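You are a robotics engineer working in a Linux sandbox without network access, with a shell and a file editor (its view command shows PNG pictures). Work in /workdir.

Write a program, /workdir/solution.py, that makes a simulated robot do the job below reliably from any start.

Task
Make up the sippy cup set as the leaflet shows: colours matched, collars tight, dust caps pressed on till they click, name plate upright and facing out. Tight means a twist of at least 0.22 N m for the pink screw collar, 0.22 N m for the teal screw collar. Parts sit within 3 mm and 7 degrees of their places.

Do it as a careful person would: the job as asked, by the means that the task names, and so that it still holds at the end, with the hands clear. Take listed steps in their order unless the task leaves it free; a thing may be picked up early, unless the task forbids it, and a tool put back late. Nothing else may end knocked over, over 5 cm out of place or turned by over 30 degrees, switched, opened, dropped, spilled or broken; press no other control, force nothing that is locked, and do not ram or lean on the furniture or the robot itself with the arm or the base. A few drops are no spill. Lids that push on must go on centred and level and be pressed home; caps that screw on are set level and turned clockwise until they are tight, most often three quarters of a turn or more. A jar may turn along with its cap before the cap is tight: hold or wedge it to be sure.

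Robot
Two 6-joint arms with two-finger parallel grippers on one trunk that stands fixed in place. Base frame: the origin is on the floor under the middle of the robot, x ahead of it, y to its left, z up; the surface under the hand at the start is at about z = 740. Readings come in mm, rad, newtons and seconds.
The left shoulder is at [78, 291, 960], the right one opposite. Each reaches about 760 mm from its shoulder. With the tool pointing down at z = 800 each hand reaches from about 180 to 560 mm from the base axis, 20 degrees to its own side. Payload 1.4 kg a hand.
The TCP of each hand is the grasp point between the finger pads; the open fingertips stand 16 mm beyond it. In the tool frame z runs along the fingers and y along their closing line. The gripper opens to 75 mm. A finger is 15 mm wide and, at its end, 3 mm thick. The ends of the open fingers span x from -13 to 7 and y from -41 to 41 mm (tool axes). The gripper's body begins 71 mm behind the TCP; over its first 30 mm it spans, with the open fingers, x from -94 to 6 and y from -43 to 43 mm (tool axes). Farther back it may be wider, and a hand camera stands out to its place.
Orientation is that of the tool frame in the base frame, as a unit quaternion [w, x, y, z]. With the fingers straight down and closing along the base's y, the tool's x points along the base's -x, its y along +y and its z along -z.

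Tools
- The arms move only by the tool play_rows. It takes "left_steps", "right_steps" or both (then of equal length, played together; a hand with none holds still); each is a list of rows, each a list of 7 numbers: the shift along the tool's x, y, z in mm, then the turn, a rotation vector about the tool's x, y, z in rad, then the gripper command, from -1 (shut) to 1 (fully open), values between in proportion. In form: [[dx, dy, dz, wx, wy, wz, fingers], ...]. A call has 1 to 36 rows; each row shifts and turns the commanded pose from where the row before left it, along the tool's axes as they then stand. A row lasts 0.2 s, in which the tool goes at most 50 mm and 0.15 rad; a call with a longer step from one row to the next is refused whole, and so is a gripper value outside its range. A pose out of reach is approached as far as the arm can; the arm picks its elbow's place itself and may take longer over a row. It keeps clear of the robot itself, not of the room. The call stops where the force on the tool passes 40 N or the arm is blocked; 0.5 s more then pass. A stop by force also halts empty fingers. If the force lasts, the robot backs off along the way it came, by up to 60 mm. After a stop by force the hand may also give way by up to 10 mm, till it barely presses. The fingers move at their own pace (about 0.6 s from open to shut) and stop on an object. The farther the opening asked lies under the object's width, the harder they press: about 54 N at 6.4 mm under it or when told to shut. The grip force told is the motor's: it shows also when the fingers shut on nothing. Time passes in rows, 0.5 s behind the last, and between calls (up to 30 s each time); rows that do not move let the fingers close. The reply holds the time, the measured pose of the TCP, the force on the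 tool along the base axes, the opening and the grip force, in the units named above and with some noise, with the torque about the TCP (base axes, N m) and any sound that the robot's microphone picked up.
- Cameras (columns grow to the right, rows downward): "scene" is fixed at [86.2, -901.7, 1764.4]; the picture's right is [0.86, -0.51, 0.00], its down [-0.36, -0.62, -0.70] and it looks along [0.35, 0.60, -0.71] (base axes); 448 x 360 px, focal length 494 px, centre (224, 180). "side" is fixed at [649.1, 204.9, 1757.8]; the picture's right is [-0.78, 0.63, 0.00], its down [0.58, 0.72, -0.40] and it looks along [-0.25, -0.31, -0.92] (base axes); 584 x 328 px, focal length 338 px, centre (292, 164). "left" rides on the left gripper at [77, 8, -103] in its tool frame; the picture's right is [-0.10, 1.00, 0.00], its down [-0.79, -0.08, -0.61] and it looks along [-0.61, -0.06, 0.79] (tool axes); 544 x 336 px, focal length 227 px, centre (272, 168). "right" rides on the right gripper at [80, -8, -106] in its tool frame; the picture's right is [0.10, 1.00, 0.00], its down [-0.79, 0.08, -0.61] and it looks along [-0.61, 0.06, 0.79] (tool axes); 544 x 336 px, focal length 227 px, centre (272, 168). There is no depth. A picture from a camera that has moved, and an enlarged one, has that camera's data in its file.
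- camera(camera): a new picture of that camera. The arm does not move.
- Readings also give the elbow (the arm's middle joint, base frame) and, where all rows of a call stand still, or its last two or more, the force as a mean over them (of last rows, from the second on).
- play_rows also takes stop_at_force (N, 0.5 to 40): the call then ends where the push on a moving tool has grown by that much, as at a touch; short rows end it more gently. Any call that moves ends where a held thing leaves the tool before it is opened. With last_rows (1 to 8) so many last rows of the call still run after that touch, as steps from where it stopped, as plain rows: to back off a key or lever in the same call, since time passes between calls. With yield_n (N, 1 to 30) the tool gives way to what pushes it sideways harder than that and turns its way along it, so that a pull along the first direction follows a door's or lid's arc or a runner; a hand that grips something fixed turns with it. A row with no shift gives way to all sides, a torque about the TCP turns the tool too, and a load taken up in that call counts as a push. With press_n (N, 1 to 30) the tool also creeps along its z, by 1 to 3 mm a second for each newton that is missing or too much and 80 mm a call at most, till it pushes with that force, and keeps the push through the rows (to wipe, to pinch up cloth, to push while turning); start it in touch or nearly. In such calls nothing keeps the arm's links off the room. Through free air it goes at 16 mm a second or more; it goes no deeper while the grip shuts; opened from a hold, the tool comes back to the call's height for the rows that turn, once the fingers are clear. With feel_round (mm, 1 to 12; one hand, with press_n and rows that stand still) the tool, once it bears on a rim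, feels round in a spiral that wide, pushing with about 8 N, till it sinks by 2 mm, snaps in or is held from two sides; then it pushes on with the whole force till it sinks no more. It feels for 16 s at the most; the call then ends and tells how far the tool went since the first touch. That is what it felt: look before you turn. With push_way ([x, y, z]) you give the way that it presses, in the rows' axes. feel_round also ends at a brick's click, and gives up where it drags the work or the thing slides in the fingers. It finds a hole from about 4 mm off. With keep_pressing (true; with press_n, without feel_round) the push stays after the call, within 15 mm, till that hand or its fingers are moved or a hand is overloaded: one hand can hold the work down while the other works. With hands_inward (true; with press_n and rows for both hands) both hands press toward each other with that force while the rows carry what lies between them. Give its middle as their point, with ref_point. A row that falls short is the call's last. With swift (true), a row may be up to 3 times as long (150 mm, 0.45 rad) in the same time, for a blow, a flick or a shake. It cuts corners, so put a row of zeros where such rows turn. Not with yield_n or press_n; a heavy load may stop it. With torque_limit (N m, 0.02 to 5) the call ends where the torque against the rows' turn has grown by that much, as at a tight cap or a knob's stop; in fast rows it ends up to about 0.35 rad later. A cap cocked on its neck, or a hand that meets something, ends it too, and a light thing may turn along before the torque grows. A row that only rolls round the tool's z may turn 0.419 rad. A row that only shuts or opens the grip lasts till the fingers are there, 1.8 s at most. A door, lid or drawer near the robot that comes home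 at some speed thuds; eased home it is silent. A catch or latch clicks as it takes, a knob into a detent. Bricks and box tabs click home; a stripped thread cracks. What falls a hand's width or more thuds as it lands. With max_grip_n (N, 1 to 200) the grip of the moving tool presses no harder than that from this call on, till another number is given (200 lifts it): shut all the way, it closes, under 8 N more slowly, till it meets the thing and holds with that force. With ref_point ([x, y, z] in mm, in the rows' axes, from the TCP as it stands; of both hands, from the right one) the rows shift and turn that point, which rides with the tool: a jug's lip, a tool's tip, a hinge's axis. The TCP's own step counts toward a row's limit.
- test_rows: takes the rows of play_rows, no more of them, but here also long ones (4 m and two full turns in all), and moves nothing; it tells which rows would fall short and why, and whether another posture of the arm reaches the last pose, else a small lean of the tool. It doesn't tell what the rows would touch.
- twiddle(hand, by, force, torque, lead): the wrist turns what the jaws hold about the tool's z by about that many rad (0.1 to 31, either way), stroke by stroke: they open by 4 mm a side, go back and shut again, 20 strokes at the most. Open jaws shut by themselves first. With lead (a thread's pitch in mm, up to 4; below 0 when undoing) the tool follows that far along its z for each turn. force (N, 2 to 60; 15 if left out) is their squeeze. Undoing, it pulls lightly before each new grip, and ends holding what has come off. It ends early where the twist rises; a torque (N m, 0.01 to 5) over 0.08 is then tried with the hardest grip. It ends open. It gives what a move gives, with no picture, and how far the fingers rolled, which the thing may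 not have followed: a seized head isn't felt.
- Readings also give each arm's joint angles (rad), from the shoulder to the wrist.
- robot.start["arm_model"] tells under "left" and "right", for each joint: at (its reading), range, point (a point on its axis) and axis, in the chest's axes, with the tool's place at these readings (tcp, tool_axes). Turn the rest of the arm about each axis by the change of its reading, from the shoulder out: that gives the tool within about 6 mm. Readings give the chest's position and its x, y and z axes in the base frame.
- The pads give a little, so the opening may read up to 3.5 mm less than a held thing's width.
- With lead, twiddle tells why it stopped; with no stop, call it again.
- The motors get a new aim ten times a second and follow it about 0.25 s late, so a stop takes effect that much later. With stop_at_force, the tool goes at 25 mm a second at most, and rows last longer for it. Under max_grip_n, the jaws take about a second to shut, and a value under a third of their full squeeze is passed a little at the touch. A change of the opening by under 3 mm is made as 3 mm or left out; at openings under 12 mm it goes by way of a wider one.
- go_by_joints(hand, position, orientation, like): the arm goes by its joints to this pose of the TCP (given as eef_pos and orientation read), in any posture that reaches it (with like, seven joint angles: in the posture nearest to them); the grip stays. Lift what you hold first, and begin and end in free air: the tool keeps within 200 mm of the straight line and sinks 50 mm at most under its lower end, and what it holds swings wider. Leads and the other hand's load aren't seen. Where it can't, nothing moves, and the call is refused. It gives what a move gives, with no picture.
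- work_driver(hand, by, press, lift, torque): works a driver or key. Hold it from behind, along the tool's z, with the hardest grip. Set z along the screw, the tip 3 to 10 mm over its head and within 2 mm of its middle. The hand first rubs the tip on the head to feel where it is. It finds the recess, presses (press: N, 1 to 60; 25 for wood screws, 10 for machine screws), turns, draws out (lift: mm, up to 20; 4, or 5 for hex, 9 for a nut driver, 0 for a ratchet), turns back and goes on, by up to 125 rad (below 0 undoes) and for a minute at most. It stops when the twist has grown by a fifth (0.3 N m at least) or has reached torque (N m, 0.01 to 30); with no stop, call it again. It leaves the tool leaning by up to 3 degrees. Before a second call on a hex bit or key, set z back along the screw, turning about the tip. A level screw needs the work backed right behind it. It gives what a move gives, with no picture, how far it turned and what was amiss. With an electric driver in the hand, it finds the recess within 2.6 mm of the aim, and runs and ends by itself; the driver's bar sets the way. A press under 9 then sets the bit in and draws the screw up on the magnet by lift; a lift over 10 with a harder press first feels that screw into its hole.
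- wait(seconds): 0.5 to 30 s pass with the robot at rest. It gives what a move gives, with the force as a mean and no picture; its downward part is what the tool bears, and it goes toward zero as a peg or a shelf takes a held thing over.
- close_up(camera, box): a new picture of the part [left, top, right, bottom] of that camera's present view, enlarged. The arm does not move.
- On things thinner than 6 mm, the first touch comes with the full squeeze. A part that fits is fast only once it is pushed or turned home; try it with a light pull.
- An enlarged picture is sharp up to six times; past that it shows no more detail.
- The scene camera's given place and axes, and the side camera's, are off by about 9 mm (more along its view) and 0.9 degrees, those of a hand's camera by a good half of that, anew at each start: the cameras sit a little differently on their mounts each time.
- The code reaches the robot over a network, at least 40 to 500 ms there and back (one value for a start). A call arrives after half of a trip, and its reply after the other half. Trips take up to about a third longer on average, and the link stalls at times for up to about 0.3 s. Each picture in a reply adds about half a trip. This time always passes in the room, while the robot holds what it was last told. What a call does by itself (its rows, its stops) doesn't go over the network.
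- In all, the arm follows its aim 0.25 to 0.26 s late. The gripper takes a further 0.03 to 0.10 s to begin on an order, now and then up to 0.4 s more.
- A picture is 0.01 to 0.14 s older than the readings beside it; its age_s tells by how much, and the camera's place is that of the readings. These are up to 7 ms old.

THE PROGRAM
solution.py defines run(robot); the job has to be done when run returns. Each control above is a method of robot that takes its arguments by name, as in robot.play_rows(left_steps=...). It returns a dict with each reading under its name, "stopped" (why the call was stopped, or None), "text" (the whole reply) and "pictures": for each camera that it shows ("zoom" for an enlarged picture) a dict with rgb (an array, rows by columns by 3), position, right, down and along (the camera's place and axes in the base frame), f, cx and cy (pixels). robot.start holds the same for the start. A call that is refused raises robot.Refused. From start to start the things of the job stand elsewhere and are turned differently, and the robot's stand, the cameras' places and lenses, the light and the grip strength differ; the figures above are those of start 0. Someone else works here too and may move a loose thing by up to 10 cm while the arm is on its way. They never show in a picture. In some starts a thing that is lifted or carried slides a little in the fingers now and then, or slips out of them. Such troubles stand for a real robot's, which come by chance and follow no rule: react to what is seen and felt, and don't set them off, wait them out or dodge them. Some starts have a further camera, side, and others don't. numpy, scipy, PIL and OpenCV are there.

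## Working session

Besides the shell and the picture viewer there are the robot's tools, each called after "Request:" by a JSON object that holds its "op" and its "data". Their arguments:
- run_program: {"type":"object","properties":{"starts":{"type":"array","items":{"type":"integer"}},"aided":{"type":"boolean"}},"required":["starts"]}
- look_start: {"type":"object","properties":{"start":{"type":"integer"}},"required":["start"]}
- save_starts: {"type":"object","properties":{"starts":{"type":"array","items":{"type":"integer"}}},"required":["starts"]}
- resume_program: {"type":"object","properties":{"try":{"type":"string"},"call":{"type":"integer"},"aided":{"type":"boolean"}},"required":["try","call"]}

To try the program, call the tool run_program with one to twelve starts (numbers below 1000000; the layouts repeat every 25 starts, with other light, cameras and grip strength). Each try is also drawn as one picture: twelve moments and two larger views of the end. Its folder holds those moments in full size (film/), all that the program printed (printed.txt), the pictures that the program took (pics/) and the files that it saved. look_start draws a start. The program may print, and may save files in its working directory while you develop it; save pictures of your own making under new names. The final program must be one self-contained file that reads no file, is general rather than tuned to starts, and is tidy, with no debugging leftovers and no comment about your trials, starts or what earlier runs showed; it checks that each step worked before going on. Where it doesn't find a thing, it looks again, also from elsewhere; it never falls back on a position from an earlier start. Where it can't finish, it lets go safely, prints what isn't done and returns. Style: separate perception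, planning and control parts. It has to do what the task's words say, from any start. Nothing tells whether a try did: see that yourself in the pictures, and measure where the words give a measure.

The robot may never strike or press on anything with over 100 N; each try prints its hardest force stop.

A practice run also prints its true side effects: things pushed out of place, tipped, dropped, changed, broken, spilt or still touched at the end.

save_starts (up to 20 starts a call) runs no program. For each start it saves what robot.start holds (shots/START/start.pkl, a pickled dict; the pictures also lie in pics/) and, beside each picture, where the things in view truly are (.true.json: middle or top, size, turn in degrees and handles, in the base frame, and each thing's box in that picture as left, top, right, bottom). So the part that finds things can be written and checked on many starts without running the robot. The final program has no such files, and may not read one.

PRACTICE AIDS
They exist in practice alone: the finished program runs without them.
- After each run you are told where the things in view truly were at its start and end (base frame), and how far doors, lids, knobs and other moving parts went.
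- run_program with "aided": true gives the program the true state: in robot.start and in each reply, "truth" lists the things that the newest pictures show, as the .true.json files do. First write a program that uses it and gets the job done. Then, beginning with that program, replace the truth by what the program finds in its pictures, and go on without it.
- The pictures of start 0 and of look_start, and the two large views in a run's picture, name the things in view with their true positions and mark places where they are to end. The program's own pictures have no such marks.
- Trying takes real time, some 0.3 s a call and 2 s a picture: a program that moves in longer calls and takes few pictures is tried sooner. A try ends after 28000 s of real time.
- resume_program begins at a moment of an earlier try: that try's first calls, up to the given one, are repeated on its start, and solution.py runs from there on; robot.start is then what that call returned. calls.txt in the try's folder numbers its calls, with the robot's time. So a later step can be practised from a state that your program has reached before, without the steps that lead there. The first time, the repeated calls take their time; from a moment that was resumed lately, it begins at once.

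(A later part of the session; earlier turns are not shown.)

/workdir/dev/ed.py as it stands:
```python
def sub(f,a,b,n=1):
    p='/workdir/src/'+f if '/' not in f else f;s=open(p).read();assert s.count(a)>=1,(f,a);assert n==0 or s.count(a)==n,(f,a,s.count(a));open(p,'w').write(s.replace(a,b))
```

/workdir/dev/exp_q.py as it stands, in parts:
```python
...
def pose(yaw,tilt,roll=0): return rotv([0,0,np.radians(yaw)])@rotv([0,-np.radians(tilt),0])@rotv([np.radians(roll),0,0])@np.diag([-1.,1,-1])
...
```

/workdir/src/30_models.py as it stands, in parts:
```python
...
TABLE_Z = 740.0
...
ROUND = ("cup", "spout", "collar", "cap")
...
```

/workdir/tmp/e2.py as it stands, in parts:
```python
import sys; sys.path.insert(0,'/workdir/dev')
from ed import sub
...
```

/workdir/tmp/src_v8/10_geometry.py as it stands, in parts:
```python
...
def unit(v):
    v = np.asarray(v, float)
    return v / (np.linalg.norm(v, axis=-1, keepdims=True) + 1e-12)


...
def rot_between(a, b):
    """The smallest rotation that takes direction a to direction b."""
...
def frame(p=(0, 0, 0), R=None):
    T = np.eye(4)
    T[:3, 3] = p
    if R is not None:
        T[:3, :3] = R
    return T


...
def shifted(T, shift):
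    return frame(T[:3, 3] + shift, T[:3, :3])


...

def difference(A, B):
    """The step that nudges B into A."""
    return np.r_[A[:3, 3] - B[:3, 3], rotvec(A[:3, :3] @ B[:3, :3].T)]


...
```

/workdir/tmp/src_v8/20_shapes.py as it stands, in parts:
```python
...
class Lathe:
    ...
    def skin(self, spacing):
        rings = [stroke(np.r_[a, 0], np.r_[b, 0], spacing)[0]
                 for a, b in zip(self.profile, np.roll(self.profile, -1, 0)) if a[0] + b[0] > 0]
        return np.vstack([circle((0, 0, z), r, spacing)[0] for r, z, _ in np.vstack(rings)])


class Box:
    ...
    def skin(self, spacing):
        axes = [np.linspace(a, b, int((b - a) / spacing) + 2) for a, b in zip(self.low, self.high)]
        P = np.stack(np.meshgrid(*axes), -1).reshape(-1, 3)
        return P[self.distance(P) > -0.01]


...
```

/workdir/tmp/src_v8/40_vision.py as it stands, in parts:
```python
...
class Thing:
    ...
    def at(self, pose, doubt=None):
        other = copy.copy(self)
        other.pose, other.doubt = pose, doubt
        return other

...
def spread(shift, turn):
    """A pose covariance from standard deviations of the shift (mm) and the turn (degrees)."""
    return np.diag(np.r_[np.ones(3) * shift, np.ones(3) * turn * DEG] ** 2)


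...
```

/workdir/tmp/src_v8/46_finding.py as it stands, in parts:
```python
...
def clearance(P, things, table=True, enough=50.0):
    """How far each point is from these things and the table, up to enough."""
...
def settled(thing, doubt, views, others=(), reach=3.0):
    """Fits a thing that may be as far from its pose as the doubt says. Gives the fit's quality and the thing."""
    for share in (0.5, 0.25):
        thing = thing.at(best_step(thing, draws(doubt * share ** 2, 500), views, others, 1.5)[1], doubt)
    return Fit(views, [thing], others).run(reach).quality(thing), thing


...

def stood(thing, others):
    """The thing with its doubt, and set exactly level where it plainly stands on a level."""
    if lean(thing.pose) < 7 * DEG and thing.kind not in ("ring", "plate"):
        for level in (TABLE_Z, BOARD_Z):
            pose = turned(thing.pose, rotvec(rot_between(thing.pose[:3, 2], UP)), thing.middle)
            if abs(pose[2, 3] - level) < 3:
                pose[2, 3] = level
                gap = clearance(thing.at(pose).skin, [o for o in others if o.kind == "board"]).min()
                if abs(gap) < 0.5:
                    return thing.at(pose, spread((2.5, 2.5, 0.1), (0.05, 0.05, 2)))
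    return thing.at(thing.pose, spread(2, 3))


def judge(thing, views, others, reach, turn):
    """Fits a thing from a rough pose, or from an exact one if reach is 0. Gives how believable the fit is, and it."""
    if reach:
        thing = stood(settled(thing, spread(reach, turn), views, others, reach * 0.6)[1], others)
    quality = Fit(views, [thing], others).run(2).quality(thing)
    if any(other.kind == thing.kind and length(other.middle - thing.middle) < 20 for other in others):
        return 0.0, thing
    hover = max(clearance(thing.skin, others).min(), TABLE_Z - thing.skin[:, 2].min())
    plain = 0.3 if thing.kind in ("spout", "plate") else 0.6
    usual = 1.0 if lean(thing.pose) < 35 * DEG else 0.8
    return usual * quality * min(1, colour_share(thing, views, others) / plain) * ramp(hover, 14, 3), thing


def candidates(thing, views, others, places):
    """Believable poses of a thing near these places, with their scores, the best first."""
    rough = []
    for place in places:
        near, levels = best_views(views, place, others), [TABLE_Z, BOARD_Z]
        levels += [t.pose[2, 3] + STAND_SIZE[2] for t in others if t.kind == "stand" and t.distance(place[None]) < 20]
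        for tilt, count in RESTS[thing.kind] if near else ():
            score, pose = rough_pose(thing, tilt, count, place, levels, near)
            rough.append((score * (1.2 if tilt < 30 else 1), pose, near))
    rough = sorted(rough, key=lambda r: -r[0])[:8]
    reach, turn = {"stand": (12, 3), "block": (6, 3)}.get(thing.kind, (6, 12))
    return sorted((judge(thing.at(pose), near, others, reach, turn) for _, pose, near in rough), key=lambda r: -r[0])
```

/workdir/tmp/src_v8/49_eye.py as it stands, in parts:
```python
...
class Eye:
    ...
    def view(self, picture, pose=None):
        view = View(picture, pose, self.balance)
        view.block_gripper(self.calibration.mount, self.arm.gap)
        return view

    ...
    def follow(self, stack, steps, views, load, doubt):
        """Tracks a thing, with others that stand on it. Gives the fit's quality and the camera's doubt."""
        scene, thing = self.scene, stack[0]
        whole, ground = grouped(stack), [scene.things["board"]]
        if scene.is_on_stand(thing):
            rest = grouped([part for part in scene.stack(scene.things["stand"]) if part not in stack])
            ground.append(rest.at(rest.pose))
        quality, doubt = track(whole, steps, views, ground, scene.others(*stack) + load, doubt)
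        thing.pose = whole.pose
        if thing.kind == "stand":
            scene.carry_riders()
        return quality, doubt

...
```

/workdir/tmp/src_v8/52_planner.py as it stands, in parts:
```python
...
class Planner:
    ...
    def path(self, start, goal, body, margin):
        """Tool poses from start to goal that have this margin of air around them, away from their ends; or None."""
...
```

```bash
cd /workdir; cat > tmp/e3.py <<'EOF'
import sys; sys.path.insert(0,'/workdir/dev')
from ed import sub
sub('46_finding.py','''def stood(thing, others):''','''def landed(thing, views, others):
    """The thing moved away from the cameras by as much as it floats, since blur makes it look too near."""
    away = unit(sum(unit(thing.middle - view.eye) for view in views))
    gap = np.clip(clearance(thing.skin, others).min(), 0, 9)
    return thing.at(shifted(thing.pose, away * gap / max(-away[2], 0.6)))


def stood(thing, others):''')
sub('46_finding.py','''        thing = stood(settled(thing, spread(reach, turn), views, others, reach * 0.6)[1], others)
''','''        thing = settled(thing, spread(reach, turn), views, others, reach * 0.6)[1]
        thing = stood(landed(thing, views, others), others)
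''')
sub('46_finding.py','''    hover = max(clearance(thing.skin, others).min(), TABLE_Z - thing.skin[:, 2].min())
    plain = 0.3 if thing.kind in ("spout", "plate") else 0.6
''','''    gap = clearance(thing.skin, others).min()
    hover = max(abs(gap) if thing.kind == "block" else gap, TABLE_Z - thing.skin[:, 2].min())
    plain = {"spout": 0.3, "plate": 0.3, "cup": 0.45}.get(thing.kind, 0.6)
''')
EOF
python3 tmp/e3.py; (dev/py t_r2.py 0 025,026,027,029 1 > tmp/f0.txt 2>&1 &) ; dev/py t_r2.py 1 025,026,027,029 1 > tmp/f1.txt 2>&1; sleep 28; sort tmp/f0.txt tmp/f1.txt > tmp/f_new.txt; cut -c1-4,80- tmp/f_new.txt | grep '|'; for f in base new; do awk '{for(i=3;i<=16;i++){s[i]+=$i; if(!(i in m)||$i<m[i])m[i]=$i}} END{for(i=3;i<=16;i++) printf "%.2f/%.2f ", s[i]/NR, m[i]; print ""}' tmp/f_$f.txt; done
```

```text
127 | teal cup e1 s0.36 | teal cap e2 s0.39
128 | teal cup e1 s0.38 | pink cup e1 s0.39
129 | block 2 e150 s0.46 | pink ring e5 s0.70 | teal spout e5 s0.62
131 | block 2 e0 s0.37 | teal collar e1 s0.39
132 | block 2 e0 s0.39 | teal cup e0 s0.35
133 | teal cup e1 s0.37 | teal ring e4 s0.31
134 | block 2 e0 s0.35 | teal cup e1 s0.37
135 | teal cup e1 s0.36
136 | teal ring e4 s0.36
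138 | block 2 e1 s0.30
139 | plate e0 s0.39
140 | teal ring e4 s0.32
143 | teal cup e1 s0.38
144 | block 2 e0 s0.39
145 | pink cup e0 s0.39
146 | block 2 e0 s0.28 | pink ring e2 s0.40 | pink spout e1 s0.40
147 | block 2 e0 s0.34 | teal cup e0 s0.38 | pink cup e0 s0.30
148 | teal cup e1 s0.38 | pink spout e2 s0.40
149 | block 2 MISSING | teal cup e0 s0.34 | pink cup e1 s0.31 | teal ring MISSING | pink collar e1 s0.28 | plate e0 s0.39
150 | block 2 e1 s0.40
151 | block 2 e0 s0.37 | teal cup e1 s0.38
152 | block 2 e1 s0.38 | teal cup e1 s0.39
154 | block 2 e150 s0.42 | teal cup e2 s0.38 | pink cup e3 s0.39 | pink ring e5 s0.61 | teal spout e5 s0.55
155 | pink cup e2 s0.36
156 | block 2 e0 s0.29 | teal ring e3 s0.38
157 | block 2 e1 s0.40 | teal cup e1 s0.36
158 | block 2 e0 s0.39
159 | teal ring e4 s0.27
160 | block 2 e5 s0.34 | teal cup e0 s0.35 | pink cup e1 s0.39 | teal ring e4 s0.33
161 | block 2 e0 s0.39
163 | block 2 e1 s0.38 | teal cup e1 s0.39
0.69/0.51 0.58/0.45 0.42/0.25 0.35/0.26 0.44/0.29 0.58/0.33 0.64/0.30 0.53/0.28 0.55/0.30 0.61/0.40 0.68/0.55 0.58/0.43 0.52/0.36 0.50/0.39 
0.69/0.51 0.58/0.46 0.41/0.24 0.42/0.34 0.44/0.30 0.57/0.24 0.63/0.40 0.54/0.39 0.55/0.28 0.61/0.39 0.68/0.57 0.58/0.43 0.53/0.40 0.50/0.39 
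```

```bash
cd /workdir; cat > tmp/e3.py <<'EOF'
import sys; sys.path.insert(0,'/workdir/dev')
from ed import sub
sub('46_finding.py','''def judge(thing, views, others, reach, turn):
    """Fits a thing from a rough pose, or from an exact one if reach is 0. Gives how believable the fit is, and it."""
    if reach:
        thing = settled(thing, spread(reach, turn), views, others, reach * 0.6)[1]
        thing = stood(landed(thing, views, others), others)
    quality''','''def rated(thing, views, others):
    """Fits a thing from very near its pose. Gives how believable the fit is, and the thing."""
    quality''')
sub('46_finding.py','''def candidates(thing,''','''def judge(thing, views, others, reach, turn):
    """Fits and rates a thing from a rough pose, or from an exact one if reach is 0."""
    if not reach:
        return rated(thing, views, others)
    thing = settled(thing, spread(reach, turn), views, others, reach * 0.6)[1]
    return max((rated(stood(guess, others), views, others) for guess in (thing, landed(thing, views, others))),
               key=lambda r: r[0])


def candidates(thing,''')
EOF
python3 tmp/e3.py; (dev/py t_r2.py 0 025,026,027,029 1 > tmp/f0.txt 2>&1 &) ; timeout 575 dev/py t_r2.py 1 025,026,027,029 1 > tmp/f1.txt 2>&1; wc -l tmp/f0.txt tmp/f1.txt
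```

```text
  18 tmp/f0.txt
  19 tmp/f1.txt
  37 total
```

```bash
cd /workdir; sleep 45; sort tmp/f0.txt tmp/f1.txt > tmp/f_new.txt; wc -l < tmp/f_new.txt; cut -c1-4,80- tmp/f_new.txt | tr '|' '\n' | awk '/^[0-9]/{n=$1;next} {s=$NF; sub("s","",s); e=$(NF-1); sub("e","",e); if ($NF=="MISSING" || s+0<0.34 || e+0>4) print n,$0}'; for f in base new; do awk '{for(i=3;i<=16;i++){s[i]+=$i; if(!(i in m)||$i<m[i])m[i]=$i}} END{for(i=3;i<=16;i++) printf "%.2f/%.2f ", s[i]/NR, m[i]; print ""}' tmp/f_$f.txt; done
```

```text
39
127  teal cap e7 s0.43
129  block 2 e150 s0.46 
129  pink ring e5 s0.73 
129  teal spout e5 s0.62
138  block 2 e1 s0.30
139  teal cap e5 s0.43 
146  block 2 e0 s0.28
149  block 2 e6 s0.25 
149  pink cup e1 s0.31 
149  pink collar e7 s0.30 
154  block 2 e150 s0.42 
154  teal ring e5 s0.56 
154  pink ring e5 s0.64 
154  teal spout e5 s0.55
156  block 2 e0 s0.29 
160  block 2 e5 s0.34 
160  teal ring e4 s0.33
0.69/0.51 0.58/0.45 0.42/0.25 0.35/0.26 0.44/0.29 0.58/0.33 0.64/0.30 0.53/0.28 0.55/0.30 0.61/0.40 0.68/0.55 0.58/0.43 0.52/0.36 0.50/0.39 
0.69/0.51 0.58/0.46 0.42/0.25 0.42/0.35 0.44/0.31 0.59/0.33 0.64/0.41 0.54/0.39 0.55/0.30 0.62/0.40 0.68/0.57 0.58/0.43 0.53/0.40 0.50/0.39 
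```

```bash
cd /workdir; grep -E "pink ring" runs/026_start138/log.txt | sed 's/  */ /g' | cut -c1-170 | head -24; grep -E "teal cap" runs/027_start152/log.txt | sed 's/  */ /g' | cut -c1-170 | head -9
```

```text
[26] find pink ring [346. 243. 743.4] 5 was None
[177] > approach ('left', 'pink ring', (130, 28, 0, 0), array([346. , 242.8, 743.3]), 6)
[180] look l dtool [-2.6 -7.1 -2.5] | pink ring 0.55 [-0.2 -0.8 0.2 -0.5 -0.3 -0.1] [345.8 242.1 743.4]
[184] look l dtool [ 0.4 -0.2 0.6] | pink ring 0.51 [-0. -0.1 -0.1 0.1 0. 0.1] [345.7 242. 743.3]
[217] sits pink ring True [-0.2 0.4 0.5 -0.2 -0.1 0.3]
[221] look l dtool [-0.8 -0.7 -1.4] | pink ring 0.6 [-0.2 0.6 0.6 -0.1 -0.2 0.2] [357.2 30.5 752.3]
[222] > approach ('right', 'pink ring', (130, 28, 0, 0), array([357.2, 30.5, 752.3]), 0)
[225] look r dtool [-1.8 0.9 0.2] | pink ring 0.63 [-0. -0.3 -0.2 0.4 -0.2 -0.2] [357.1 30.3 752.1]
[230] look r dtool [-0.3 -0.2 -0.2] | pink ring 0.63 [-0.2 -0.2 0.1 -0.1 0.2 -0. ] [357. 30.1 752.3]
[266] sits pink ring True [1. 0. 0.7 0.2 0.2 0.1]
[270] look r dtool [ 0. 0.4 -0.5] | pink ring 0.48 [ 1.5 -0.3 0.1 0.2 -0.2 0.1] [ 478.6 -257.5 801.8] | stand 0.63 [-0.1 -0.2 -0. ]
[270] sits pink ring True [ 1.5 0.3 0.2 0.2 -0.2 0.2]
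[885] > inspect pink ring
[888] look r dtool [-0.7 0.6 0.5] | pink ring 0.41 [ 0.1 -0.4 0.6 -0.4 -0. -3.3] [ 482.6 -257.7 802.4] | stand 0.63 [0.8 0.3 0.5]
[888] > swivel ('pink ring', (130, 28, 0, 0), 3)
[888] > approach ('right', 'pink ring', (130, 28, 0, 0), array([ 482.5, -257.3, 801.8]), 0)
[891] look r dtool [-0.1 -0. 0.3] | pink ring 0.36 [ 0.2 -0. 0.3 -0.6 -0.1 -6.9] [ 482.7 -257.2 802.2] | stand 0.62 [-0.2 0.2 -0.2]
[895] look r dtool [-0.6 -0.4 0.2] | pink ring 0.31 [ 0.2 0.1 0.5 -0.4 0. -13. ] [ 482.5 -257.2 802.3] | stand 0.63 [-0. -0.1 0.1]
[895] ! approach the pink ring lies differently
[895] ! swivel the pink ring lies differently
[895] MISHAP the pink ring lies differently
[923] > inspect pink ring
[926] look r dtool [-0.2 -0.8 -0.3] | pink ring 0.41 [ 0.2 -0.3 0.6 -0.4 -0. 0.4] [ 482.9 -256.7 802.1] | stand 0.61 [ 0.4 -0.2 0.3]
[1206] > inspect pink ring
[26] find teal cap [ 385.5 -198.8 751.9] 12 was None
[991] > approach ('right', 'teal cap', (3, 28, 0, 0), array([ 385.5, -198.8, 751.9]), 12)
[995] look r dtool [ 1.1 -0.2 -0. ] | teal cap 0.62 [ -0.6 0.8 -3.3 6.1 9.8 -15.6] [ 384.9 -198. 748.6]
[995] ! approach the teal cap lies differently
[995] MISHAP the teal cap lies differently
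[1150] > approach ('right', 'teal cap', (3, 28, 0, 0), array([ 384.9, -198.3, 749. ]), 0)
[1154] look r dtool [-0.7 0.8 0.1] | teal cap 0.5 [ 0.1 0.2 0. -0. 0. -0.5] [ 385. -198.1 749. ]
[1157] look r dtool [ 0.3 -0.7 0.2] | teal cap 0.4 [-0. 0. 0. -0. 0. -0.9] [ 384.9 -198.1 749. ]
[1203] sits teal cap True [ 0.2 0.2 -0.3 0.6 -0.5 -0.2]
```

```bash
cd /workdir; cat > tmp/e4.py <<'EOF'
import sys; sys.path.insert(0,'/workdir/dev')
from ed import sub
sub('10_geometry.py','''def difference(A, B):''','''def unspun(T, like):
    """T turned about its own z so that it differs least from a like pose."""
    return frame(T[:3, 3], rot_between(like[:3, 2], T[:3, 2]) @ like[:3, :3])


def difference(A, B):''')
sub('49_eye.py','''        thing.pose = whole.pose
''','''        thing.pose = unspun(whole.pose, thing.pose) if thing.kind in ROUND else whole.pose
''')
EOF
python3 tmp/e4.py; python3 dev/build.py 99 dev/x_dbg.py; rm -rf tmp/src_v9; cp -r src tmp/src_v9
```

```text
2704 lines
```

Request:
{"op": "run_program", "data": {"starts": [175,176,178,179,180,181,183,184,189,190,197,238]}}

```text
start 175: the program ran to its end; ended at 1826 s after 1200 calls; force stops 0; side effects: none; picture: runs/030_start175/film.png
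truly, at the start (base frame, mm): bamboo gift stand middle [486.0, -315.0, 762.0], turned -90.0 degrees; pink sippy cup middle [460.0, -123.0, 804.0], turned -122.0 degrees; pink handle ring middle [311.0, 226.0, 770.0], turned 11.0 degrees; drinking spout middle [428.0, 285.0, 758.0], turned 126.0 degrees; teal sippy cup middle [493.0, -25.0, 804.0], turned -90.0 degrees; teal handle ring middle [373.0, 39.0, 779.0], turned -90.0 degrees; drinking spout middle [562.0, 231.0, 762.0], turned -21.0 degrees; name plate middle [365.0, -385.0, 772.0], turned -90.0 degrees; pink screw collar middle [373.0, -80.0, 759.0], turned 90.0 degrees; pink dust cap middle [558.0, 89.0, 763.0], turned 143.0 degrees; teal screw collar middle [351.0, -151.0, 759.0], turned 4.0 degrees; teal dust cap middle [377.0, -276.0, 766.0], turned 78.0 degrees; wooden block middle [373.0, 39.0, 776.0], turned -90.0 degrees; wooden block middle [373.0, 187.0, 776.0], turned -90.0 degrees; black kit board middle [435.0, -115.0, 751.0], turned -90.0 degrees
truly, at the end (base frame, mm): bamboo gift stand middle [492.0, -315.0, 762.0], turned -90.0 degrees; pink sippy cup middle [500.0, -247.0, 816.0], turned -152.0 degrees; pink handle ring middle [501.0, -246.0, 829.0], turned -91.0 degrees; drinking spout middle [499.0, -383.0, 883.0], turned -24.0 degrees; teal sippy cup middle [499.0, -383.0, 816.0], turned -139.0 degrees; teal handle ring middle [499.0, -382.0, 829.0], turned -87.0 degrees; drinking spout middle [501.0, -247.0, 883.0], turned 60.0 degrees; name plate middle [451.0, -314.0, 784.0], turned -91.0 degrees; pink screw collar middle [500.0, -247.0, 871.0], turned -142.0 degrees; pink dust cap middle [500.0, -247.0, 894.0], turned 164.0 degrees; teal screw collar middle [499.0,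 -383.0, 871.0], turned 86.0 degrees; teal dust cap middle [499.0, -383.0, 894.0], turned 69.0 degrees; wooden block middle [374.0, 187.0, 776.0], turned -90.0 degrees; black kit board middle [436.0, -115.0, 751.0], turned -90.0 degrees
Taking stock: the pink spout is not where it should be.
The sippy cup set is made up.

start 176: the program ran to its end; ended at 1844 s after 1118 calls; force stops 0; side effects: none; picture: runs/030_start176/film.png
truly, at the start (base frame, mm): bamboo gift stand middle [536.0, -265.0, 762.0], turned -90.0 degrees; pink sippy cup middle [543.0, -65.0, 804.0], turned -90.0 degrees; pink handle ring middle [407.0, 269.0, 761.0], turned 15.0 degrees; drinking spout middle [606.0, 311.0, 763.0], turned 58.0 degrees; teal sippy cup middle [543.0, 25.0, 804.0], turned -90.0 degrees; teal handle ring middle [423.0, 89.0, 779.0], turned -90.0 degrees; drinking spout middle [637.0, 176.0, 758.0], turned 133.0 degrees; name plate middle [415.0, -335.0, 772.0], turned -90.0 degrees; pink screw collar middle [445.0, -40.0, 759.0], turned -60.0 degrees; pink dust cap middle [543.0, 110.0, 766.0], turned 90.0 degrees; teal screw collar middle [389.0, -139.0, 759.0], turned 31.0 degrees; teal dust cap middle [350.0, -303.0, 761.0], turned 154.0 degrees; black kit board middle [485.0, -65.0, 751.0], turned -90.0 degrees; wooden block middle [423.0, 89.0, 776.0], turned -90.0 degrees; wooden block middle [423.0, 237.0, 776.0], turned -90.0 degrees
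truly, at the end (base frame, mm): bamboo gift stand middle [544.0, -263.0, 762.0], turned -90.0 degrees; pink sippy cup middle [552.0, -195.0, 816.0], turned -107.0 degrees; pink handle ring middle [552.0, -195.0, 829.0], turned 90.0 degrees; drinking spout middle [552.0, -194.0, 883.0], turned 2.0 degrees; teal sippy cup middle [552.0, -331.0, 816.0], turned -18.0 degrees; teal handle ring middle [552.0, -331.0, 829.0], turned -90.0 degrees; drinking spout middle [552.0, -332.0, 883.0], turned 55.0 degrees; name plate middle [503.0, -264.0, 784.0], turned -90.0 degrees; pink screw collar middle [552.0, -195.0, 871.0], turned 83.0 degrees; pink dust cap middle [552.0, -195.0, 894.0], turned 100.0 degrees; teal screw collar middle [552.0, -331.0, 871.0], turned -157.0 degrees; teal dust cap middle [552.0, -331.0, 894.0], turned 139.0 degrees; wooden block middle [424.0, 237.0, 776.0], turned -90.0 degrees; wooden block middle [424.0, 89.0, 776.0], turned -90.0 degrees
The sippy cup set is made up.

start 178: the program ran to its end; ended at 1657 s after 1211 calls; force stops 0; side effects: none; picture: runs/030_start178/film.png
truly, at the start (base frame, mm): bamboo gift stand middle [536.0, -165.0, 762.0], turned -90.0 degrees; pink sippy cup middle [589.0, 43.0, 804.0], turned -112.0 degrees; pink handle ring middle [569.0, 439.0, 766.0], turned 179.0 degrees; drinking spout middle [608.0, 262.0, 763.0], turned -92.0 degrees; teal sippy cup middle [543.0, 125.0, 804.0], turned -90.0 degrees; teal handle ring middle [423.0, 189.0, 779.0], turned -90.0 degrees; drinking spout middle [508.0, 336.0, 767.0], turned 53.0 degrees; name plate middle [415.0, -235.0, 772.0], turned -90.0 degrees; pink screw collar middle [448.0, 68.0, 759.0], turned 60.0 degrees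; pink dust cap middle [501.0, 211.0, 766.0], turned 44.0 degrees; teal screw collar middle [423.0, -20.0, 759.0], turned 90.0 degrees; teal dust cap middle [389.0, -117.0, 766.0], turned -149.0 degrees; wooden block middle [423.0, 189.0, 776.0], turned -90.0 degrees; wooden block middle [423.0, 337.0, 776.0], turned -90.0 degrees; black kit board middle [485.0, 35.0, 751.0], turned -90.0 degrees; yellow t-shirt middle [671.0, -531.0, 778.0], its own corners (two of the hem, then the upper outer ends) [[575.0, -563.0, 747.0], [667.0, -566.0, 745.0], [740.0, -603.0, 748.0], [637.0, -435.0, 745.0]], the middle of its top edge [766.0, -490.0, 755.0], 23% lying open
truly, at the end (base frame, mm): bamboo gift stand middle [545.0, -162.0, 762.0], turned -90.0 degrees; pink sippy cup middle [552.0, -94.0, 816.0], turned -83.0 degrees; pink handle ring middle [553.0, -93.0, 829.0], turned 87.0 degrees; drinking spout middle [552.0, -94.0, 883.0], turned -149.0 degrees; teal sippy cup middle [552.0, -229.0, 816.0], turned -107.0 degrees; teal handle ring middle [551.0, -229.0, 829.0], turned -91.0 degrees; drinking spout middle [552.0, -229.0, 883.0], turned -18.0 degrees; name plate middle [504.0, -162.0, 784.0], turned -90.0 degrees; pink screw collar middle [552.0, -94.0, 871.0], turned -166.0 degrees; pink dust cap middle [552.0, -94.0, 894.0], turned 84.0 degrees; teal screw collar middle [552.0, -229.0, 871.0], turned -130.0 degrees; teal dust cap middle [552.0, -229.0, 894.0], turned -173.0 degrees; wooden block middle [424.0, 338.0, 776.0], turned -90.0 degrees; wooden block middle [424.0, 190.0, 776.0], turned -90.0 degrees
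Taking stock: something has been moved.
The sippy cup set is made up.

start 179: the program ran to its end; ended at 1723 s after 1373 calls; force stops 0; side effects: none; picture: runs/030_start179/film.png
truly, at the start (base frame, mm): bamboo gift stand middle [542.0, -325.0, 762.0], turned -90.0 degrees; pink sippy cup middle [551.0, -125.0, 804.0], turned -90.0 degrees; pink handle ring middle [589.0, 188.0, 770.0], turned 162.0 degrees; drinking spout middle [405.0, 292.0, 758.0], turned 152.0 degrees; teal sippy cup middle [551.0, -35.0, 804.0], turned -90.0 degrees; teal handle ring middle [432.0, 30.0, 779.0], turned -90.0 degrees; drinking spout middle [594.0, 286.0, 758.0], turned -84.0 degrees; name plate middle [421.0, -394.0, 772.0], turned -90.0 degrees; pink screw collar middle [411.0, -98.0, 759.0], turned -161.0 degrees; pink dust cap middle [505.0, 64.0, 766.0], turned -180.0 degrees; teal screw collar middle [395.0, -199.0, 759.0], turned 90.0 degrees; teal dust cap middle [349.0, -413.0, 757.0], turned 39.0 degrees; wooden block middle [432.0, 30.0, 776.0], turned -90.0 degrees; black kit board middle [493.0, -125.0, 751.0], turned -90.0 degrees; wooden block middle [433.0, 178.0, 776.0], turned -90.0 degrees
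truly, at the end (base frame, mm): bamboo gift stand middle [548.0, -324.0, 762.0], turned -90.0 degrees; pink sippy cup middle [557.0, -255.0, 816.0], turned -84.0 degrees; pink handle ring middle [557.0, -255.0, 829.0], turned 89.0 degrees; drinking spout middle [555.0, -391.0, 883.0], turned -94.0 degrees; teal sippy cup middle [555.0, -391.0, 816.0], turned 152.0 degrees; teal handle ring middle [556.0, -391.0, 829.0], turned 90.0 degrees; drinking spout middle [556.0, -256.0, 883.0], turned 146.0 degrees; name plate middle [508.0, -324.0, 784.0], turned -90.0 degrees; pink screw collar middle [557.0, -255.0, 871.0], turned 6.0 degrees; pink dust cap middle [557.0, -255.0, 894.0], turned -175.0 degrees; teal screw collar middle [555.0, -391.0, 871.0], turned 74.0 degrees; teal dust cap middle [555.0, -391.0, 894.0], turned 56.0 degrees; wooden block middle [430.0, 179.0, 776.0], turned -90.0 degrees
Taking stock: something has been moved.
Taking stock: the teal spout is not where it should be.
The sippy cup set is made up.

start 180: the program ran to its end; ended at 1973 s after 1277 calls; force stops 0; side effects: none; picture: runs/030_start180/film.png
truly, at the start (base frame, mm): bamboo gift stand middle [536.0, -165.0, 762.0], turned -90.0 degrees; pink sippy cup middle [560.0, 19.0, 804.0], turned 5.0 degrees; pink handle ring middle [473.0, 457.0, 755.0], turned -61.0 degrees; drinking spout middle [636.0, 287.0, 758.0], turned -160.0 degrees; teal sippy cup middle [513.0, 92.0, 804.0], turned -89.0 degrees; teal handle ring middle [423.0, 189.0, 779.0], turned -90.0 degrees; drinking spout middle [552.0, 277.0, 767.0], turned -112.0 degrees; name plate middle [415.0, -235.0, 772.0], turned -90.0 degrees; pink screw collar middle [387.0, 70.0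, 759.0], turned 166.0 degrees; pink dust cap middle [543.0, 210.0, 766.0], turned 90.0 degrees; teal screw collar middle [406.0, -40.0, 759.0], turned -179.0 degrees; teal dust cap middle [387.0, -129.0, 766.0], turned 49.0 degrees; wooden block middle [423.0, 337.0, 776.0], turned -90.0 degrees; black kit board middle [485.0, 35.0, 751.0], turned -90.0 degrees; wooden block middle [423.0, 189.0, 776.0], turned -90.0 degrees
truly, at the end (base frame, mm): bamboo gift stand middle [545.0, -161.0, 762.0], turned -90.0 degrees; pink sippy cup middle [553.0, -92.0, 816.0], turned -179.0 degrees; pink handle ring middle [553.0, -92.0, 829.0], turned 91.0 degrees; drinking spout middle [552.0, -92.0, 883.0], turned 13.0 degrees; teal sippy cup middle [552.0, -229.0, 816.0], turned 130.0 degrees; teal handle ring middle [552.0, -228.0, 829.0], turned 90.0 degrees; drinking spout middle [552.0, -228.0, 883.0], turned -1.0 degrees; name plate middle [503.0, -161.0, 784.0], turned -90.0 degrees; pink screw collar middle [553.0, -92.0, 871.0], turned 130.0 degrees; pink dust cap middle [553.0, -92.0, 894.0], turned 128.0 degrees; teal screw collar middle [552.0, -229.0, 871.0], turned 127.0 degrees; teal dust cap middle [552.0, -229.0, 894.0], turned 17.0 degrees; wooden block middle [424.0, 338.0, 776.0], turned -90.0 degrees; wooden block middle [425.0, 190.0, 776.0], turned -90.0 degrees
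The sippy cup set is made up.

start 181: the program ran to its end; ended at 2195 s after 1408 calls; force stops 0; side effects: none; picture: runs/030_start181/film.png
truly, at the start (base frame, mm): bamboo gift stand middle [536.0, -215.0, 762.0], turned -90.0 degrees; pink sippy cup middle [569.0, -13.0, 804.0], turned 73.0 degrees; pink handle ring middle [362.0, 336.0, 766.0], turned 78.0 degrees; drinking spout middle [535.0, 241.0, 767.0], turned -1.0 degrees; teal sippy cup middle [543.0, 75.0, 804.0], turned -90.0 degrees; teal handle ring middle [423.0, 139.0, 779.0], turned -90.0 degrees; drinking spout middle [643.0, 331.0, 758.0], turned 61.0 degrees; name plate middle [415.0, -285.0, 772.0], turned -90.0 degrees; pink screw collar middle [423.0, 20.0, 759.0], turned 90.0 degrees; pink dust cap middle [604.0, 166.0, 764.0], turned 5.0 degrees; teal screw collar middle [423.0, -70.0, 759.0], turned 90.0 degrees; teal dust cap middle [354.0, -295.0, 762.0], turned -85.0 degrees; wooden block middle [423.0, 287.0, 776.0], turned -90.0 degrees; wooden block middle [423.0, 139.0, 776.0], turned -90.0 degrees; black kit board middle [485.0, -15.0, 751.0], turned -90.0 degrees
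truly, at the end (base frame, mm): bamboo gift stand middle [545.0, -212.0, 762.0], turned -90.0 degrees; pink sippy cup middle [553.0, -144.0, 816.0], turned 38.0 degrees; pink handle ring middle [553.0, -145.0, 829.0], turned 87.0 degrees; drinking spout middle [553.0, -280.0, 883.0], turned -102.0 degrees; teal sippy cup middle [553.0, -281.0, 816.0], turned -150.0 degrees; teal handle ring middle [553.0, -280.0, 829.0], turned -93.0 degrees; drinking spout middle [553.0, -145.0, 883.0], turned -21.0 degrees; name plate middle [504.0, -213.0, 784.0], turned -90.0 degrees; pink screw collar middle [553.0, -144.0, 871.0], turned -149.0 degrees; pink dust cap middle [553.0, -144.0, 894.0], turned -20.0 degrees; teal screw collar middle [553.0, -281.0, 871.0], turned -176.0 degrees; teal dust cap middle [553.0, -281.0, 894.0], turned -13.0 degrees; wooden block middle [424.0, 287.0, 776.0], turned -90.0 degrees; wooden block middle [425.0, 139.0, 776.0], turned -91.0 degrees
Taking stock: something has been moved.
The sippy cup set is made up.

start 183: the program ran to its end; ended at 1180 s after 723 calls; force stops 0; side effects: none; picture: runs/030_start183/film.png
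truly, at the start (base frame, mm): bamboo gift stand middle [478.0, -361.0, 762.0], turned 91.0 degrees; pink sippy cup middle [404.0, -154.0, 804.0], turned -88.0 degrees; pink handle ring middle [277.0, 231.0, 770.0], turned 122.0 degrees; drinking spout middle [417.0, 155.0, 767.0], turned -7.0 degrees; teal sippy cup middle [443.0, -75.0, 804.0], turned -90.0 degrees; teal handle ring middle [323.0, -11.0, 779.0], turned -90.0 degrees; drinking spout middle [484.0, 241.0, 758.0], turned -33.0 degrees; name plate middle [315.0, -435.0, 772.0], turned -90.0 degrees; pink screw collar middle [499.0, -178.0, 759.0], turned 149.0 degrees; pink dust cap middle [421.0, 15.0, 766.0], turned -79.0 degrees; teal screw collar middle [323.0, -220.0, 759.0], turned 90.0 degrees; teal dust cap middle [328.0, -334.0, 766.0], turned 132.0 degrees; wooden block middle [323.0, -11.0, 776.0], turned -90.0 degrees; wooden block middle [323.0, 137.0, 776.0], turned -90.0 degrees; black kit board middle [385.0, -165.0, 751.0], turned -90.0 degrees
truly, at the end (base frame, mm): bamboo gift stand middle [482.0, -362.0, 762.0], turned 91.0 degrees; pink sippy cup middle [475.0, -430.0, 816.0], turned -134.0 degrees; pink handle ring middle [266.0, 335.0, 767.0], turned 64.0 degrees; drinking spout middle [474.0, -294.0, 883.0], turned -12.0 degrees; teal sippy cup middle [474.0, -294.0, 816.0], turned -127.0 degrees; teal handle ring middle [475.0, -293.0, 829.0], turned -92.0 degrees; drinking spout middle [484.0, 241.0, 758.0], turned -33.0 degrees; name plate middle [524.0, -362.0, 784.0], turned 91.0 degrees; pink screw collar middle [500.0, -178.0, 759.0], turned 149.0 degrees; pink dust cap middle [422.0, 15.0, 766.0], turned -79.0 degrees; teal screw collar middle [474.0, -294.0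, 871.0], turned -105.0 degrees; teal dust cap middle [474.0, -294.0, 894.0], turned 129.0 degrees; wooden block middle [324.0, 137.0, 776.0], turned -90.0 degrees; black kit board middle [386.0, -165.0, 751.0], turned -90.0 degrees; towel basket middle [585.0, 440.0, 775.0], turned -90.0 degrees; dishtowel middle [612.0, 427.0, 765.0], its own corners [[615.0, 556.0, 745.0], [543.0, 418.0, 747.0], [672.0, 312.0, 745.0], [675.0, 440.0, 761.0]], 22% lying open
Taking stock: the pink ring is not where it should be.
Taking stock: no hand can bring the pink ring to its place.
Taking stock: no hand can bring the pink ring to its place.
Taking stock: no hand can bring the pink ring to its place.
Taking stock: no hand can bring the pink ring to its place.
Taking stock: no hand can bring the pink ring to its place.
Not done: put on the pink handle ring; put a spout on the pink cup; screw the pink collar tight; turn the pink handles along the stand; press on the pink dust cap; leave the pink handles along the stand.

start 184: the program ran to its end; ended at 2080 s after 1260 calls; force stops 0; side effects: none; picture: runs/030_start184/film.png
truly, at the start (base frame, mm): bamboo gift stand middle [536.0, -265.0, 762.0], turned -90.0 degrees; pink sippy cup middle [594.0, -64.0, 804.0], turned 134.0 degrees; pink handle ring middle [479.0, 340.0, 770.0], turned -113.0 degrees; drinking spout middle [346.0, 218.0, 758.0], turned 12.0 degrees; teal sippy cup middle [676.0, 33.0, 769.0], turned 99.0 degrees; teal handle ring middle [423.0, 89.0, 779.0], turned -90.0 degrees; drinking spout middle [577.0, 192.0, 767.0], turned 170.0 degrees; name plate middle [415.0, -335.0, 772.0], turned -90.0 degrees; pink screw collar middle [423.0, -30.0, 759.0], turned 90.0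 degrees; pink dust cap middle [515.0, 109.0, 766.0], turned 32.0 degrees; teal screw collar middle [423.0, -120.0, 759.0], turned 90.0 degrees; teal dust cap middle [356.0, -326.0, 762.0], turned 58.0 degrees; black kit board middle [485.0, -65.0, 751.0], turned -90.0 degrees; wooden block middle [423.0, 89.0, 776.0], turned -90.0 degrees; wooden block middle [423.0, 237.0, 776.0], turned -90.0 degrees
truly, at the end (base frame, mm): bamboo gift stand middle [544.0, -261.0, 762.0], turned -90.0 degrees; pink sippy cup middle [552.0, -193.0, 816.0], turned 140.0 degrees; pink handle ring middle [553.0, -193.0, 829.0], turned 88.0 degrees; drinking spout middle [550.0, -330.0, 883.0], turned 148.0 degrees; teal sippy cup middle [551.0, -330.0, 816.0], turned 57.0 degrees; teal handle ring middle [550.0, -330.0, 829.0], turned 93.0 degrees; drinking spout middle [552.0, -193.0, 883.0], turned 102.0 degrees; name plate middle [503.0, -262.0, 784.0], turned -90.0 degrees; pink screw collar middle [552.0, -193.0, 871.0], turned -141.0 degrees; pink dust cap middle [552.0, -193.0, 894.0], turned 28.0 degrees; teal screw collar middle [551.0, -330.0, 871.0], turned 52.0 degrees; teal dust cap middle [551.0, -330.0, 894.0], turned 64.0 degrees; wooden block middle [424.0, 238.0, 776.0], turned -90.0 degrees; wooden block middle [424.0, 90.0, 776.0], turned -90.0 degrees
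Taking stock: something has been moved.
The sippy cup set is made up.

start 189: the program ran to its end; ended at 1592 s after 1266 calls; force stops 0; side effects: none; picture: runs/030_start189/film.png
truly, at the start (base frame, mm): bamboo gift stand middle [535.0, -265.0, 762.0], turned -90.0 degrees; pink sippy cup middle [520.0, -67.0, 804.0], turned -78.0 degrees; pink handle ring middle [495.0, 308.0, 770.0], turned -56.0 degrees; drinking spout middle [623.0, 293.0, 758.0], turned -121.0 degrees; teal sippy cup middle [661.0, 21.0, 785.0], turned -95.0 degrees; teal handle ring middle [423.0, 89.0, 779.0], turned -90.0 degrees; drinking spout middle [350.0, 200.0, 758.0], turned -175.0 degrees; name plate middle [415.0, -335.0, 772.0], turned -90.0 degrees; pink screw collar middle [423.0, -30.0, 759.0], turned 90.0 degrees; pink dust cap middle [587.0, 112.0, 766.0], turned -159.0 degrees; teal screw collar middle [423.0, -120.0, 759.0], turned 90.0 degrees; teal dust cap middle [391.0, -251.0, 766.0], turned 1.0 degrees; wooden block middle [423.0, 89.0, 776.0], turned -90.0 degrees; wooden block middle [423.0, 237.0, 776.0], turned -90.0 degrees; black kit board middle [485.0, -65.0, 751.0], turned -90.0 degrees
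truly, at the end (base frame, mm): bamboo gift stand middle [543.0, -263.0, 762.0], turned -90.0 degrees; pink sippy cup middle [551.0, -194.0, 816.0], turned -65.0 degrees; pink handle ring middle [551.0, -194.0, 829.0], turned -90.0 degrees; drinking spout middle [551.0, -194.0, 883.0], turned 175.0 degrees; teal sippy cup middle [550.0, -331.0, 816.0], turned -141.0 degrees; teal handle ring middle [551.0, -330.0, 829.0], turned 90.0 degrees; drinking spout middle [550.0, -331.0, 883.0], turned 7.0 degrees; name plate middle [503.0, -263.0, 784.0], turned -90.0 degrees; pink screw collar middle [551.0, -194.0, 871.0], turned -107.0 degrees; pink dust cap middle [551.0, -194.0, 894.0], turned -135.0 degrees; teal screw collar middle [550.0, -331.0, 871.0], turned 106.0 degrees; teal dust cap middle [550.0, -331.0, 894.0], turned -30.0 degrees; wooden block middle [424.0, 237.0, 776.0], turned -90.0 degrees; wooden block middle [424.0, 89.0, 776.0], turned -90.0 degrees
The sippy cup set is made up.

start 190: the program ran to its end; ended at 1391 s after 1010 calls; force stops 0; side effects: none; picture: runs/030_start190/film.png
truly, at the start (base frame, mm): bamboo gift stand middle [436.0, -365.0, 762.0], turned -90.0 degrees; pink sippy cup middle [490.0, -173.0, 804.0], turned -25.0 degrees; pink handle ring middle [270.0, 151.0, 758.0], turned -122.0 degrees; drinking spout middle [529.0, 47.0, 758.0], turned -54.0 degrees; teal sippy cup middle [443.0, -75.0, 804.0], turned -90.0 degrees; teal handle ring middle [323.0, -11.0, 779.0], turned -90.0 degrees; drinking spout middle [419.0, 151.0, 767.0], turned 171.0 degrees; name plate middle [315.0, -435.0, 772.0], turned -90.0 degrees; pink screw collar middle [383.0, -162.0, 759.0], turned -71.0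 degrees; pink dust cap middle [404.0, 15.0, 766.0], turned 87.0 degrees; teal screw collar middle [301.0, -223.0, 759.0], turned -171.0 degrees; teal dust cap middle [265.0, -476.0, 764.0], turned 7.0 degrees; wooden block middle [323.0, -11.0, 776.0], turned -90.0 degrees; wooden block middle [323.0, 137.0, 776.0], turned -90.0 degrees; black kit board middle [385.0, -165.0, 751.0], turned -90.0 degrees; sippy cup leaflet middle [719.0, -222.0, 873.0], turned -94.0 degrees
truly, at the end (base frame, mm): bamboo gift stand middle [439.0, -365.0, 762.0], turned -90.0 degrees; pink sippy cup middle [447.0, -297.0, 816.0], turned -43.0 degrees; pink handle ring middle [447.0, -297.0, 829.0], turned 92.0 degrees; drinking spout middle [447.0, -433.0, 883.0], turned -73.0 degrees; teal sippy cup middle [447.0, -433.0, 816.0], turned -112.0 degrees; teal handle ring middle [447.0, -433.0, 829.0], turned -88.0 degrees; drinking spout middle [447.0, -297.0, 883.0], turned 144.0 degrees; name plate middle [399.0, -364.0, 784.0], turned -90.0 degrees; pink screw collar middle [447.0, -297.0, 871.0], turned 85.0 degrees; pink dust cap middle [447.0, -297.0, 894.0], turned 26.0 degrees; teal screw collar middle [447.0, -433.0, 871.0], turned -26.0 degrees; teal dust cap middle [447.0, -433.0, 894.0], turned 0.0 degrees; wooden block middle [324.0, 137.0, 776.0], turned -90.0 degrees; black kit board middle [386.0, -165.0, 751.0], turned -90.0 degrees; towel basket middle [585.0, 440.0, 775.0], turned -90.0 degrees
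The sippy cup set is made up.

start 197: the program ran to its end; ended at 1939 s after 1045 calls; force stops 0; side effects: none; picture: runs/030_start197/film.png
truly, at the start (base frame, mm): bamboo gift stand middle [486.0, -365.0, 762.0], turned -90.0 degrees; pink sippy cup middle [470.0, -171.0, 804.0], turned 111.0 degrees; pink handle ring middle [488.0, 197.0, 770.0], turned -29.0 degrees; drinking spout middle [585.0, 67.0, 758.0], turned 140.0 degrees; teal sippy cup middle [532.0, -82.0, 804.0], turned 160.0 degrees; teal handle ring middle [373.0, -11.0, 779.0], turned -90.0 degrees; drinking spout middle [493.0, 89.0, 767.0], turned -90.0 degrees; name plate middle [365.0, -435.0, 772.0], turned -90.0 degrees; pink screw collar middle [369.0, -140.0, 759.0], turned 74.0 degrees; pink dust cap middle [490.0, 26.0, 766.0], turned -169.0 degrees; teal screw collar middle [373.0, -220.0, 759.0], turned 90.0 degrees; teal dust cap middle [373.0, -305.0, 766.0], turned 90.0 degrees; black kit board middle [435.0, -165.0, 751.0], turned -90.0 degrees; wooden block middle [373.0, -11.0, 776.0], turned -90.0 degrees; wooden block middle [373.0, 137.0, 776.0], turned -90.0 degrees; towel basket middle [635.0, 440.0, 775.0], turned -90.0 degrees
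truly, at the end (base frame, mm): bamboo gift stand middle [490.0, -366.0, 762.0], turned -90.0 degrees; pink sippy cup middle [497.0, -298.0, 816.0], turned 89.0 degrees; pink handle ring middle [490.0, -296.0, 851.0], turned -91.0 degrees; drinking spout middle [585.0, 67.0, 758.0], turned 140.0 degrees; teal sippy cup middle [497.0, -433.0, 816.0], turned -174.0 degrees; teal handle ring middle [498.0, -433.0, 829.0], turned -90.0 degrees; drinking spout middle [497.0, -434.0, 883.0], turned -127.0 degrees; name plate middle [451.0, -365.0, 784.0], turned -90.0 degrees; pink screw collar middle [370.0, -140.0, 759.0], turned 74.0 degrees; pink dust cap middle [491.0, 26.0, 766.0], turned -169.0 degrees; teal screw collar middle [497.0, -433.0, 871.0], turned -132.0 degrees; teal dust cap middle [497.0, -433.0, 894.0], turned 84.0 degrees; wooden block middle [374.0, 137.0, 776.0], turned -90.0 degrees; black kit board middle [436.0, -165.0, 751.0], turned -90.0 degrees
Taking stock: the pink ring will not go home.
Taking stock: the pink ring is not to be seen.
Taking stock: the pink ring is not to be seen.
Taking stock: the pink ring is not to be seen.
Taking stock: the pink ring is not to be seen.
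Taking stock: the pink ring is not where it should be.
Not done: put on the pink handle ring; put a spout on the pink cup; screw the pink collar tight; turn the pink handles along the stand; press on the pink dust cap; leave the pink handles along the stand.

start 238: the program ran to its end; ended at 1439 s after 1067 calls; force stops 0; side effects: none; picture: runs/030_start238/film.png
truly, at the start (base frame, mm): bamboo gift stand middle [486.0, -315.0, 762.0], turned -90.0 degrees; pink sippy cup middle [476.0, -116.0, 804.0], turned 81.0 degrees; pink handle ring middle [358.0, 252.0, 770.0], turned 163.0 degrees; drinking spout middle [591.0, 213.0, 758.0], turned -155.0 degrees; teal sippy cup middle [466.0, -24.0, 804.0], turned -107.0 degrees; teal handle ring middle [373.0, 39.0, 779.0], turned -90.0 degrees; drinking spout middle [502.0, 265.0, 764.0], turned -84.0 degrees; name plate middle [365.0, -385.0, 772.0], turned -90.0 degrees; pink screw collar middle [373.0, -80.0, 759.0], turned 90.0 degrees; pink dust cap middle [471.0, 85.0, 766.0], turned 170.0 degrees; teal screw collar middle [383.0, -175.0, 759.0], turned 91.0 degrees; teal dust cap middle [385.0, -278.0, 766.0], turned -48.0 degrees; wooden block middle [373.0, 187.0, 776.0], turned -90.0 degrees; wooden block middle [373.0, 39.0, 776.0], turned -90.0 degrees; black kit board middle [435.0, -115.0, 751.0], turned -90.0 degrees; sippy cup leaflet middle [729.0, -192.0, 873.0], turned -102.0 degrees
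truly, at the end (base frame, mm): bamboo gift stand middle [493.0, -315.0, 762.0], turned -91.0 degrees; pink sippy cup middle [501.0, -247.0, 816.0], turned 27.0 degrees; pink handle ring middle [502.0, -246.0, 829.0], turned 90.0 degrees; drinking spout middle [500.0, -247.0, 883.0], turned 82.0 degrees; teal sippy cup middle [500.0, -383.0, 816.0], turned -134.0 degrees; teal handle ring middle [499.0, -383.0, 829.0], turned -89.0 degrees; drinking spout middle [500.0, -384.0, 883.0], turned 72.0 degrees; name plate middle [453.0, -314.0, 784.0], turned -91.0 degrees; pink screw collar middle [501.0, -247.0, 871.0], turned -160.0 degrees; pink dust cap middle [501.0, -247.0, 894.0], turned 124.0 degrees; teal screw collar middle [500.0, -383.0, 871.0], turned -104.0 degrees; teal dust cap middle [500.0, -383.0, 894.0], turned -64.0 degrees; wooden block middle [374.0, 187.0, 776.0], turned -90.0 degrees
The sippy cup set is made up.
```

```bash
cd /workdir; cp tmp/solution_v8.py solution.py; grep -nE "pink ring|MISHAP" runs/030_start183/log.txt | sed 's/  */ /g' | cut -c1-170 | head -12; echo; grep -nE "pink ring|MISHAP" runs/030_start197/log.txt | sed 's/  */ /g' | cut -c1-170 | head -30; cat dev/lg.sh
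```

```text
37:[26] find pink ring [268.2 223.7 743.7] 6 was None
197:[164] > approach ('right', 'pink ring', (130, 35, 0, 0), array([268.2, 223.7, 743.7]), 6)
201:[168] look r FAIL dtool [-1.2 1.1 0.4] | pink ring 0.06 [0. 0. 0. 0. 0. 0.] [268.2 223.7 743.7]
202:[168] ! approach the pink ring is not where it should be
203:[168] MISHAP the pink ring is not where it should be
237:[194] find pink ring [254.8 330.5 794.4] 179 was [268.2 223.7 743.7]
238:[194] MISHAP no hand can bring the pink ring to its place
270:[220] MISHAP no hand can bring the pink ring to its place
304:[246] MISHAP no hand can bring the pink ring to its place
336:[272] MISHAP no hand can bring the pink ring to its place
368:[298] MISHAP no hand can bring the pink ring to its place

37:[26] find pink ring [490.6 211.1 744.4] 6 was None
200:[169] > approach ('right', 'pink ring', (122, 49, 12, 0), array([490.6, 211.1, 744.4]), 6)
205:[174] look r dtool [ 0.8 -1. -0.7] | pink ring 0.47 [ 0.1 -0.5 -0. 0.4 0.5 0.1] [490.7 210.6 744.4]
210:[180] look r dtool [-0.1 0.7 0.2] | pink ring 0.43 [-0.2 -0.4 -0. -0.2 0.2 -0.4] [490.5 210.2 744.3]
247:[216] sits pink ring False [-9.4 -2.2 20. -3.1 21.2 1.4]
274:[244] sits pink ring False [ 3.1 0.2 6.9 0.4 -0.9 1. ]
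295:[265] sits pink ring False [ 3.9 0.3 7.2 0.2 -1.3 1.9]
297:[266] ! set_down the pink ring will not go home
298:[266] MISHAP the pink ring will not go home
302:[267] ! set_down the pink ring cannot be set down as it is held
304:[267] ! set_down the pink ring cannot be set down as it is held
306:[267] ! set_down the pink ring cannot be set down as it is held
343:[296] find pink ring None None was None
344:[296] find pink ring None None was None
373:[322] find pink ring None None was None
374:[322] find pink ring None None was None
403:[348] find pink ring None None was None
404:[348] find pink ring None None was None
405:[348] MISHAP the pink ring is not to be seen
437:[374] find pink ring None None was None
438:[374] find pink ring None None was None
467:[400] find pink ring None None was None
468:[400] find pink ring None None was None
497:[426] find pink ring None None was None
498:[426] find pink ring None None was None
499:[426] MISHAP the pink ring is not to be seen
533:[452] find pink ring None None was None
534:[452] find pink ring None None was None
563:[478] find pink ring None None was None
564:[478] find pink ring None None was None
#!/bin/bash
# lg.sh run from to [noplay]
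f=$(ls -d /workdir/runs/$1*|head -1)/log.txt
awk -v a=$2 -v b=$3 '{ if (match($0,/^\[[0-9]+\]/)) n=substr($0,2,RLENGTH-2)+0; if (n>=a && n<=b) print }' $f | ( [ -n "$4" ] && grep -v -E 'play_rows [lr] [0-9]+  \[.*[0-9] +$' || cat ) | sed 's/array//g; s/np.float64//g; s/  */ /g; s/play_rows //; s/stops so far.*//; s/\[ /[/g; s/\. / /g; s/[(),]//g' | cut -c1-${W:-220}
```

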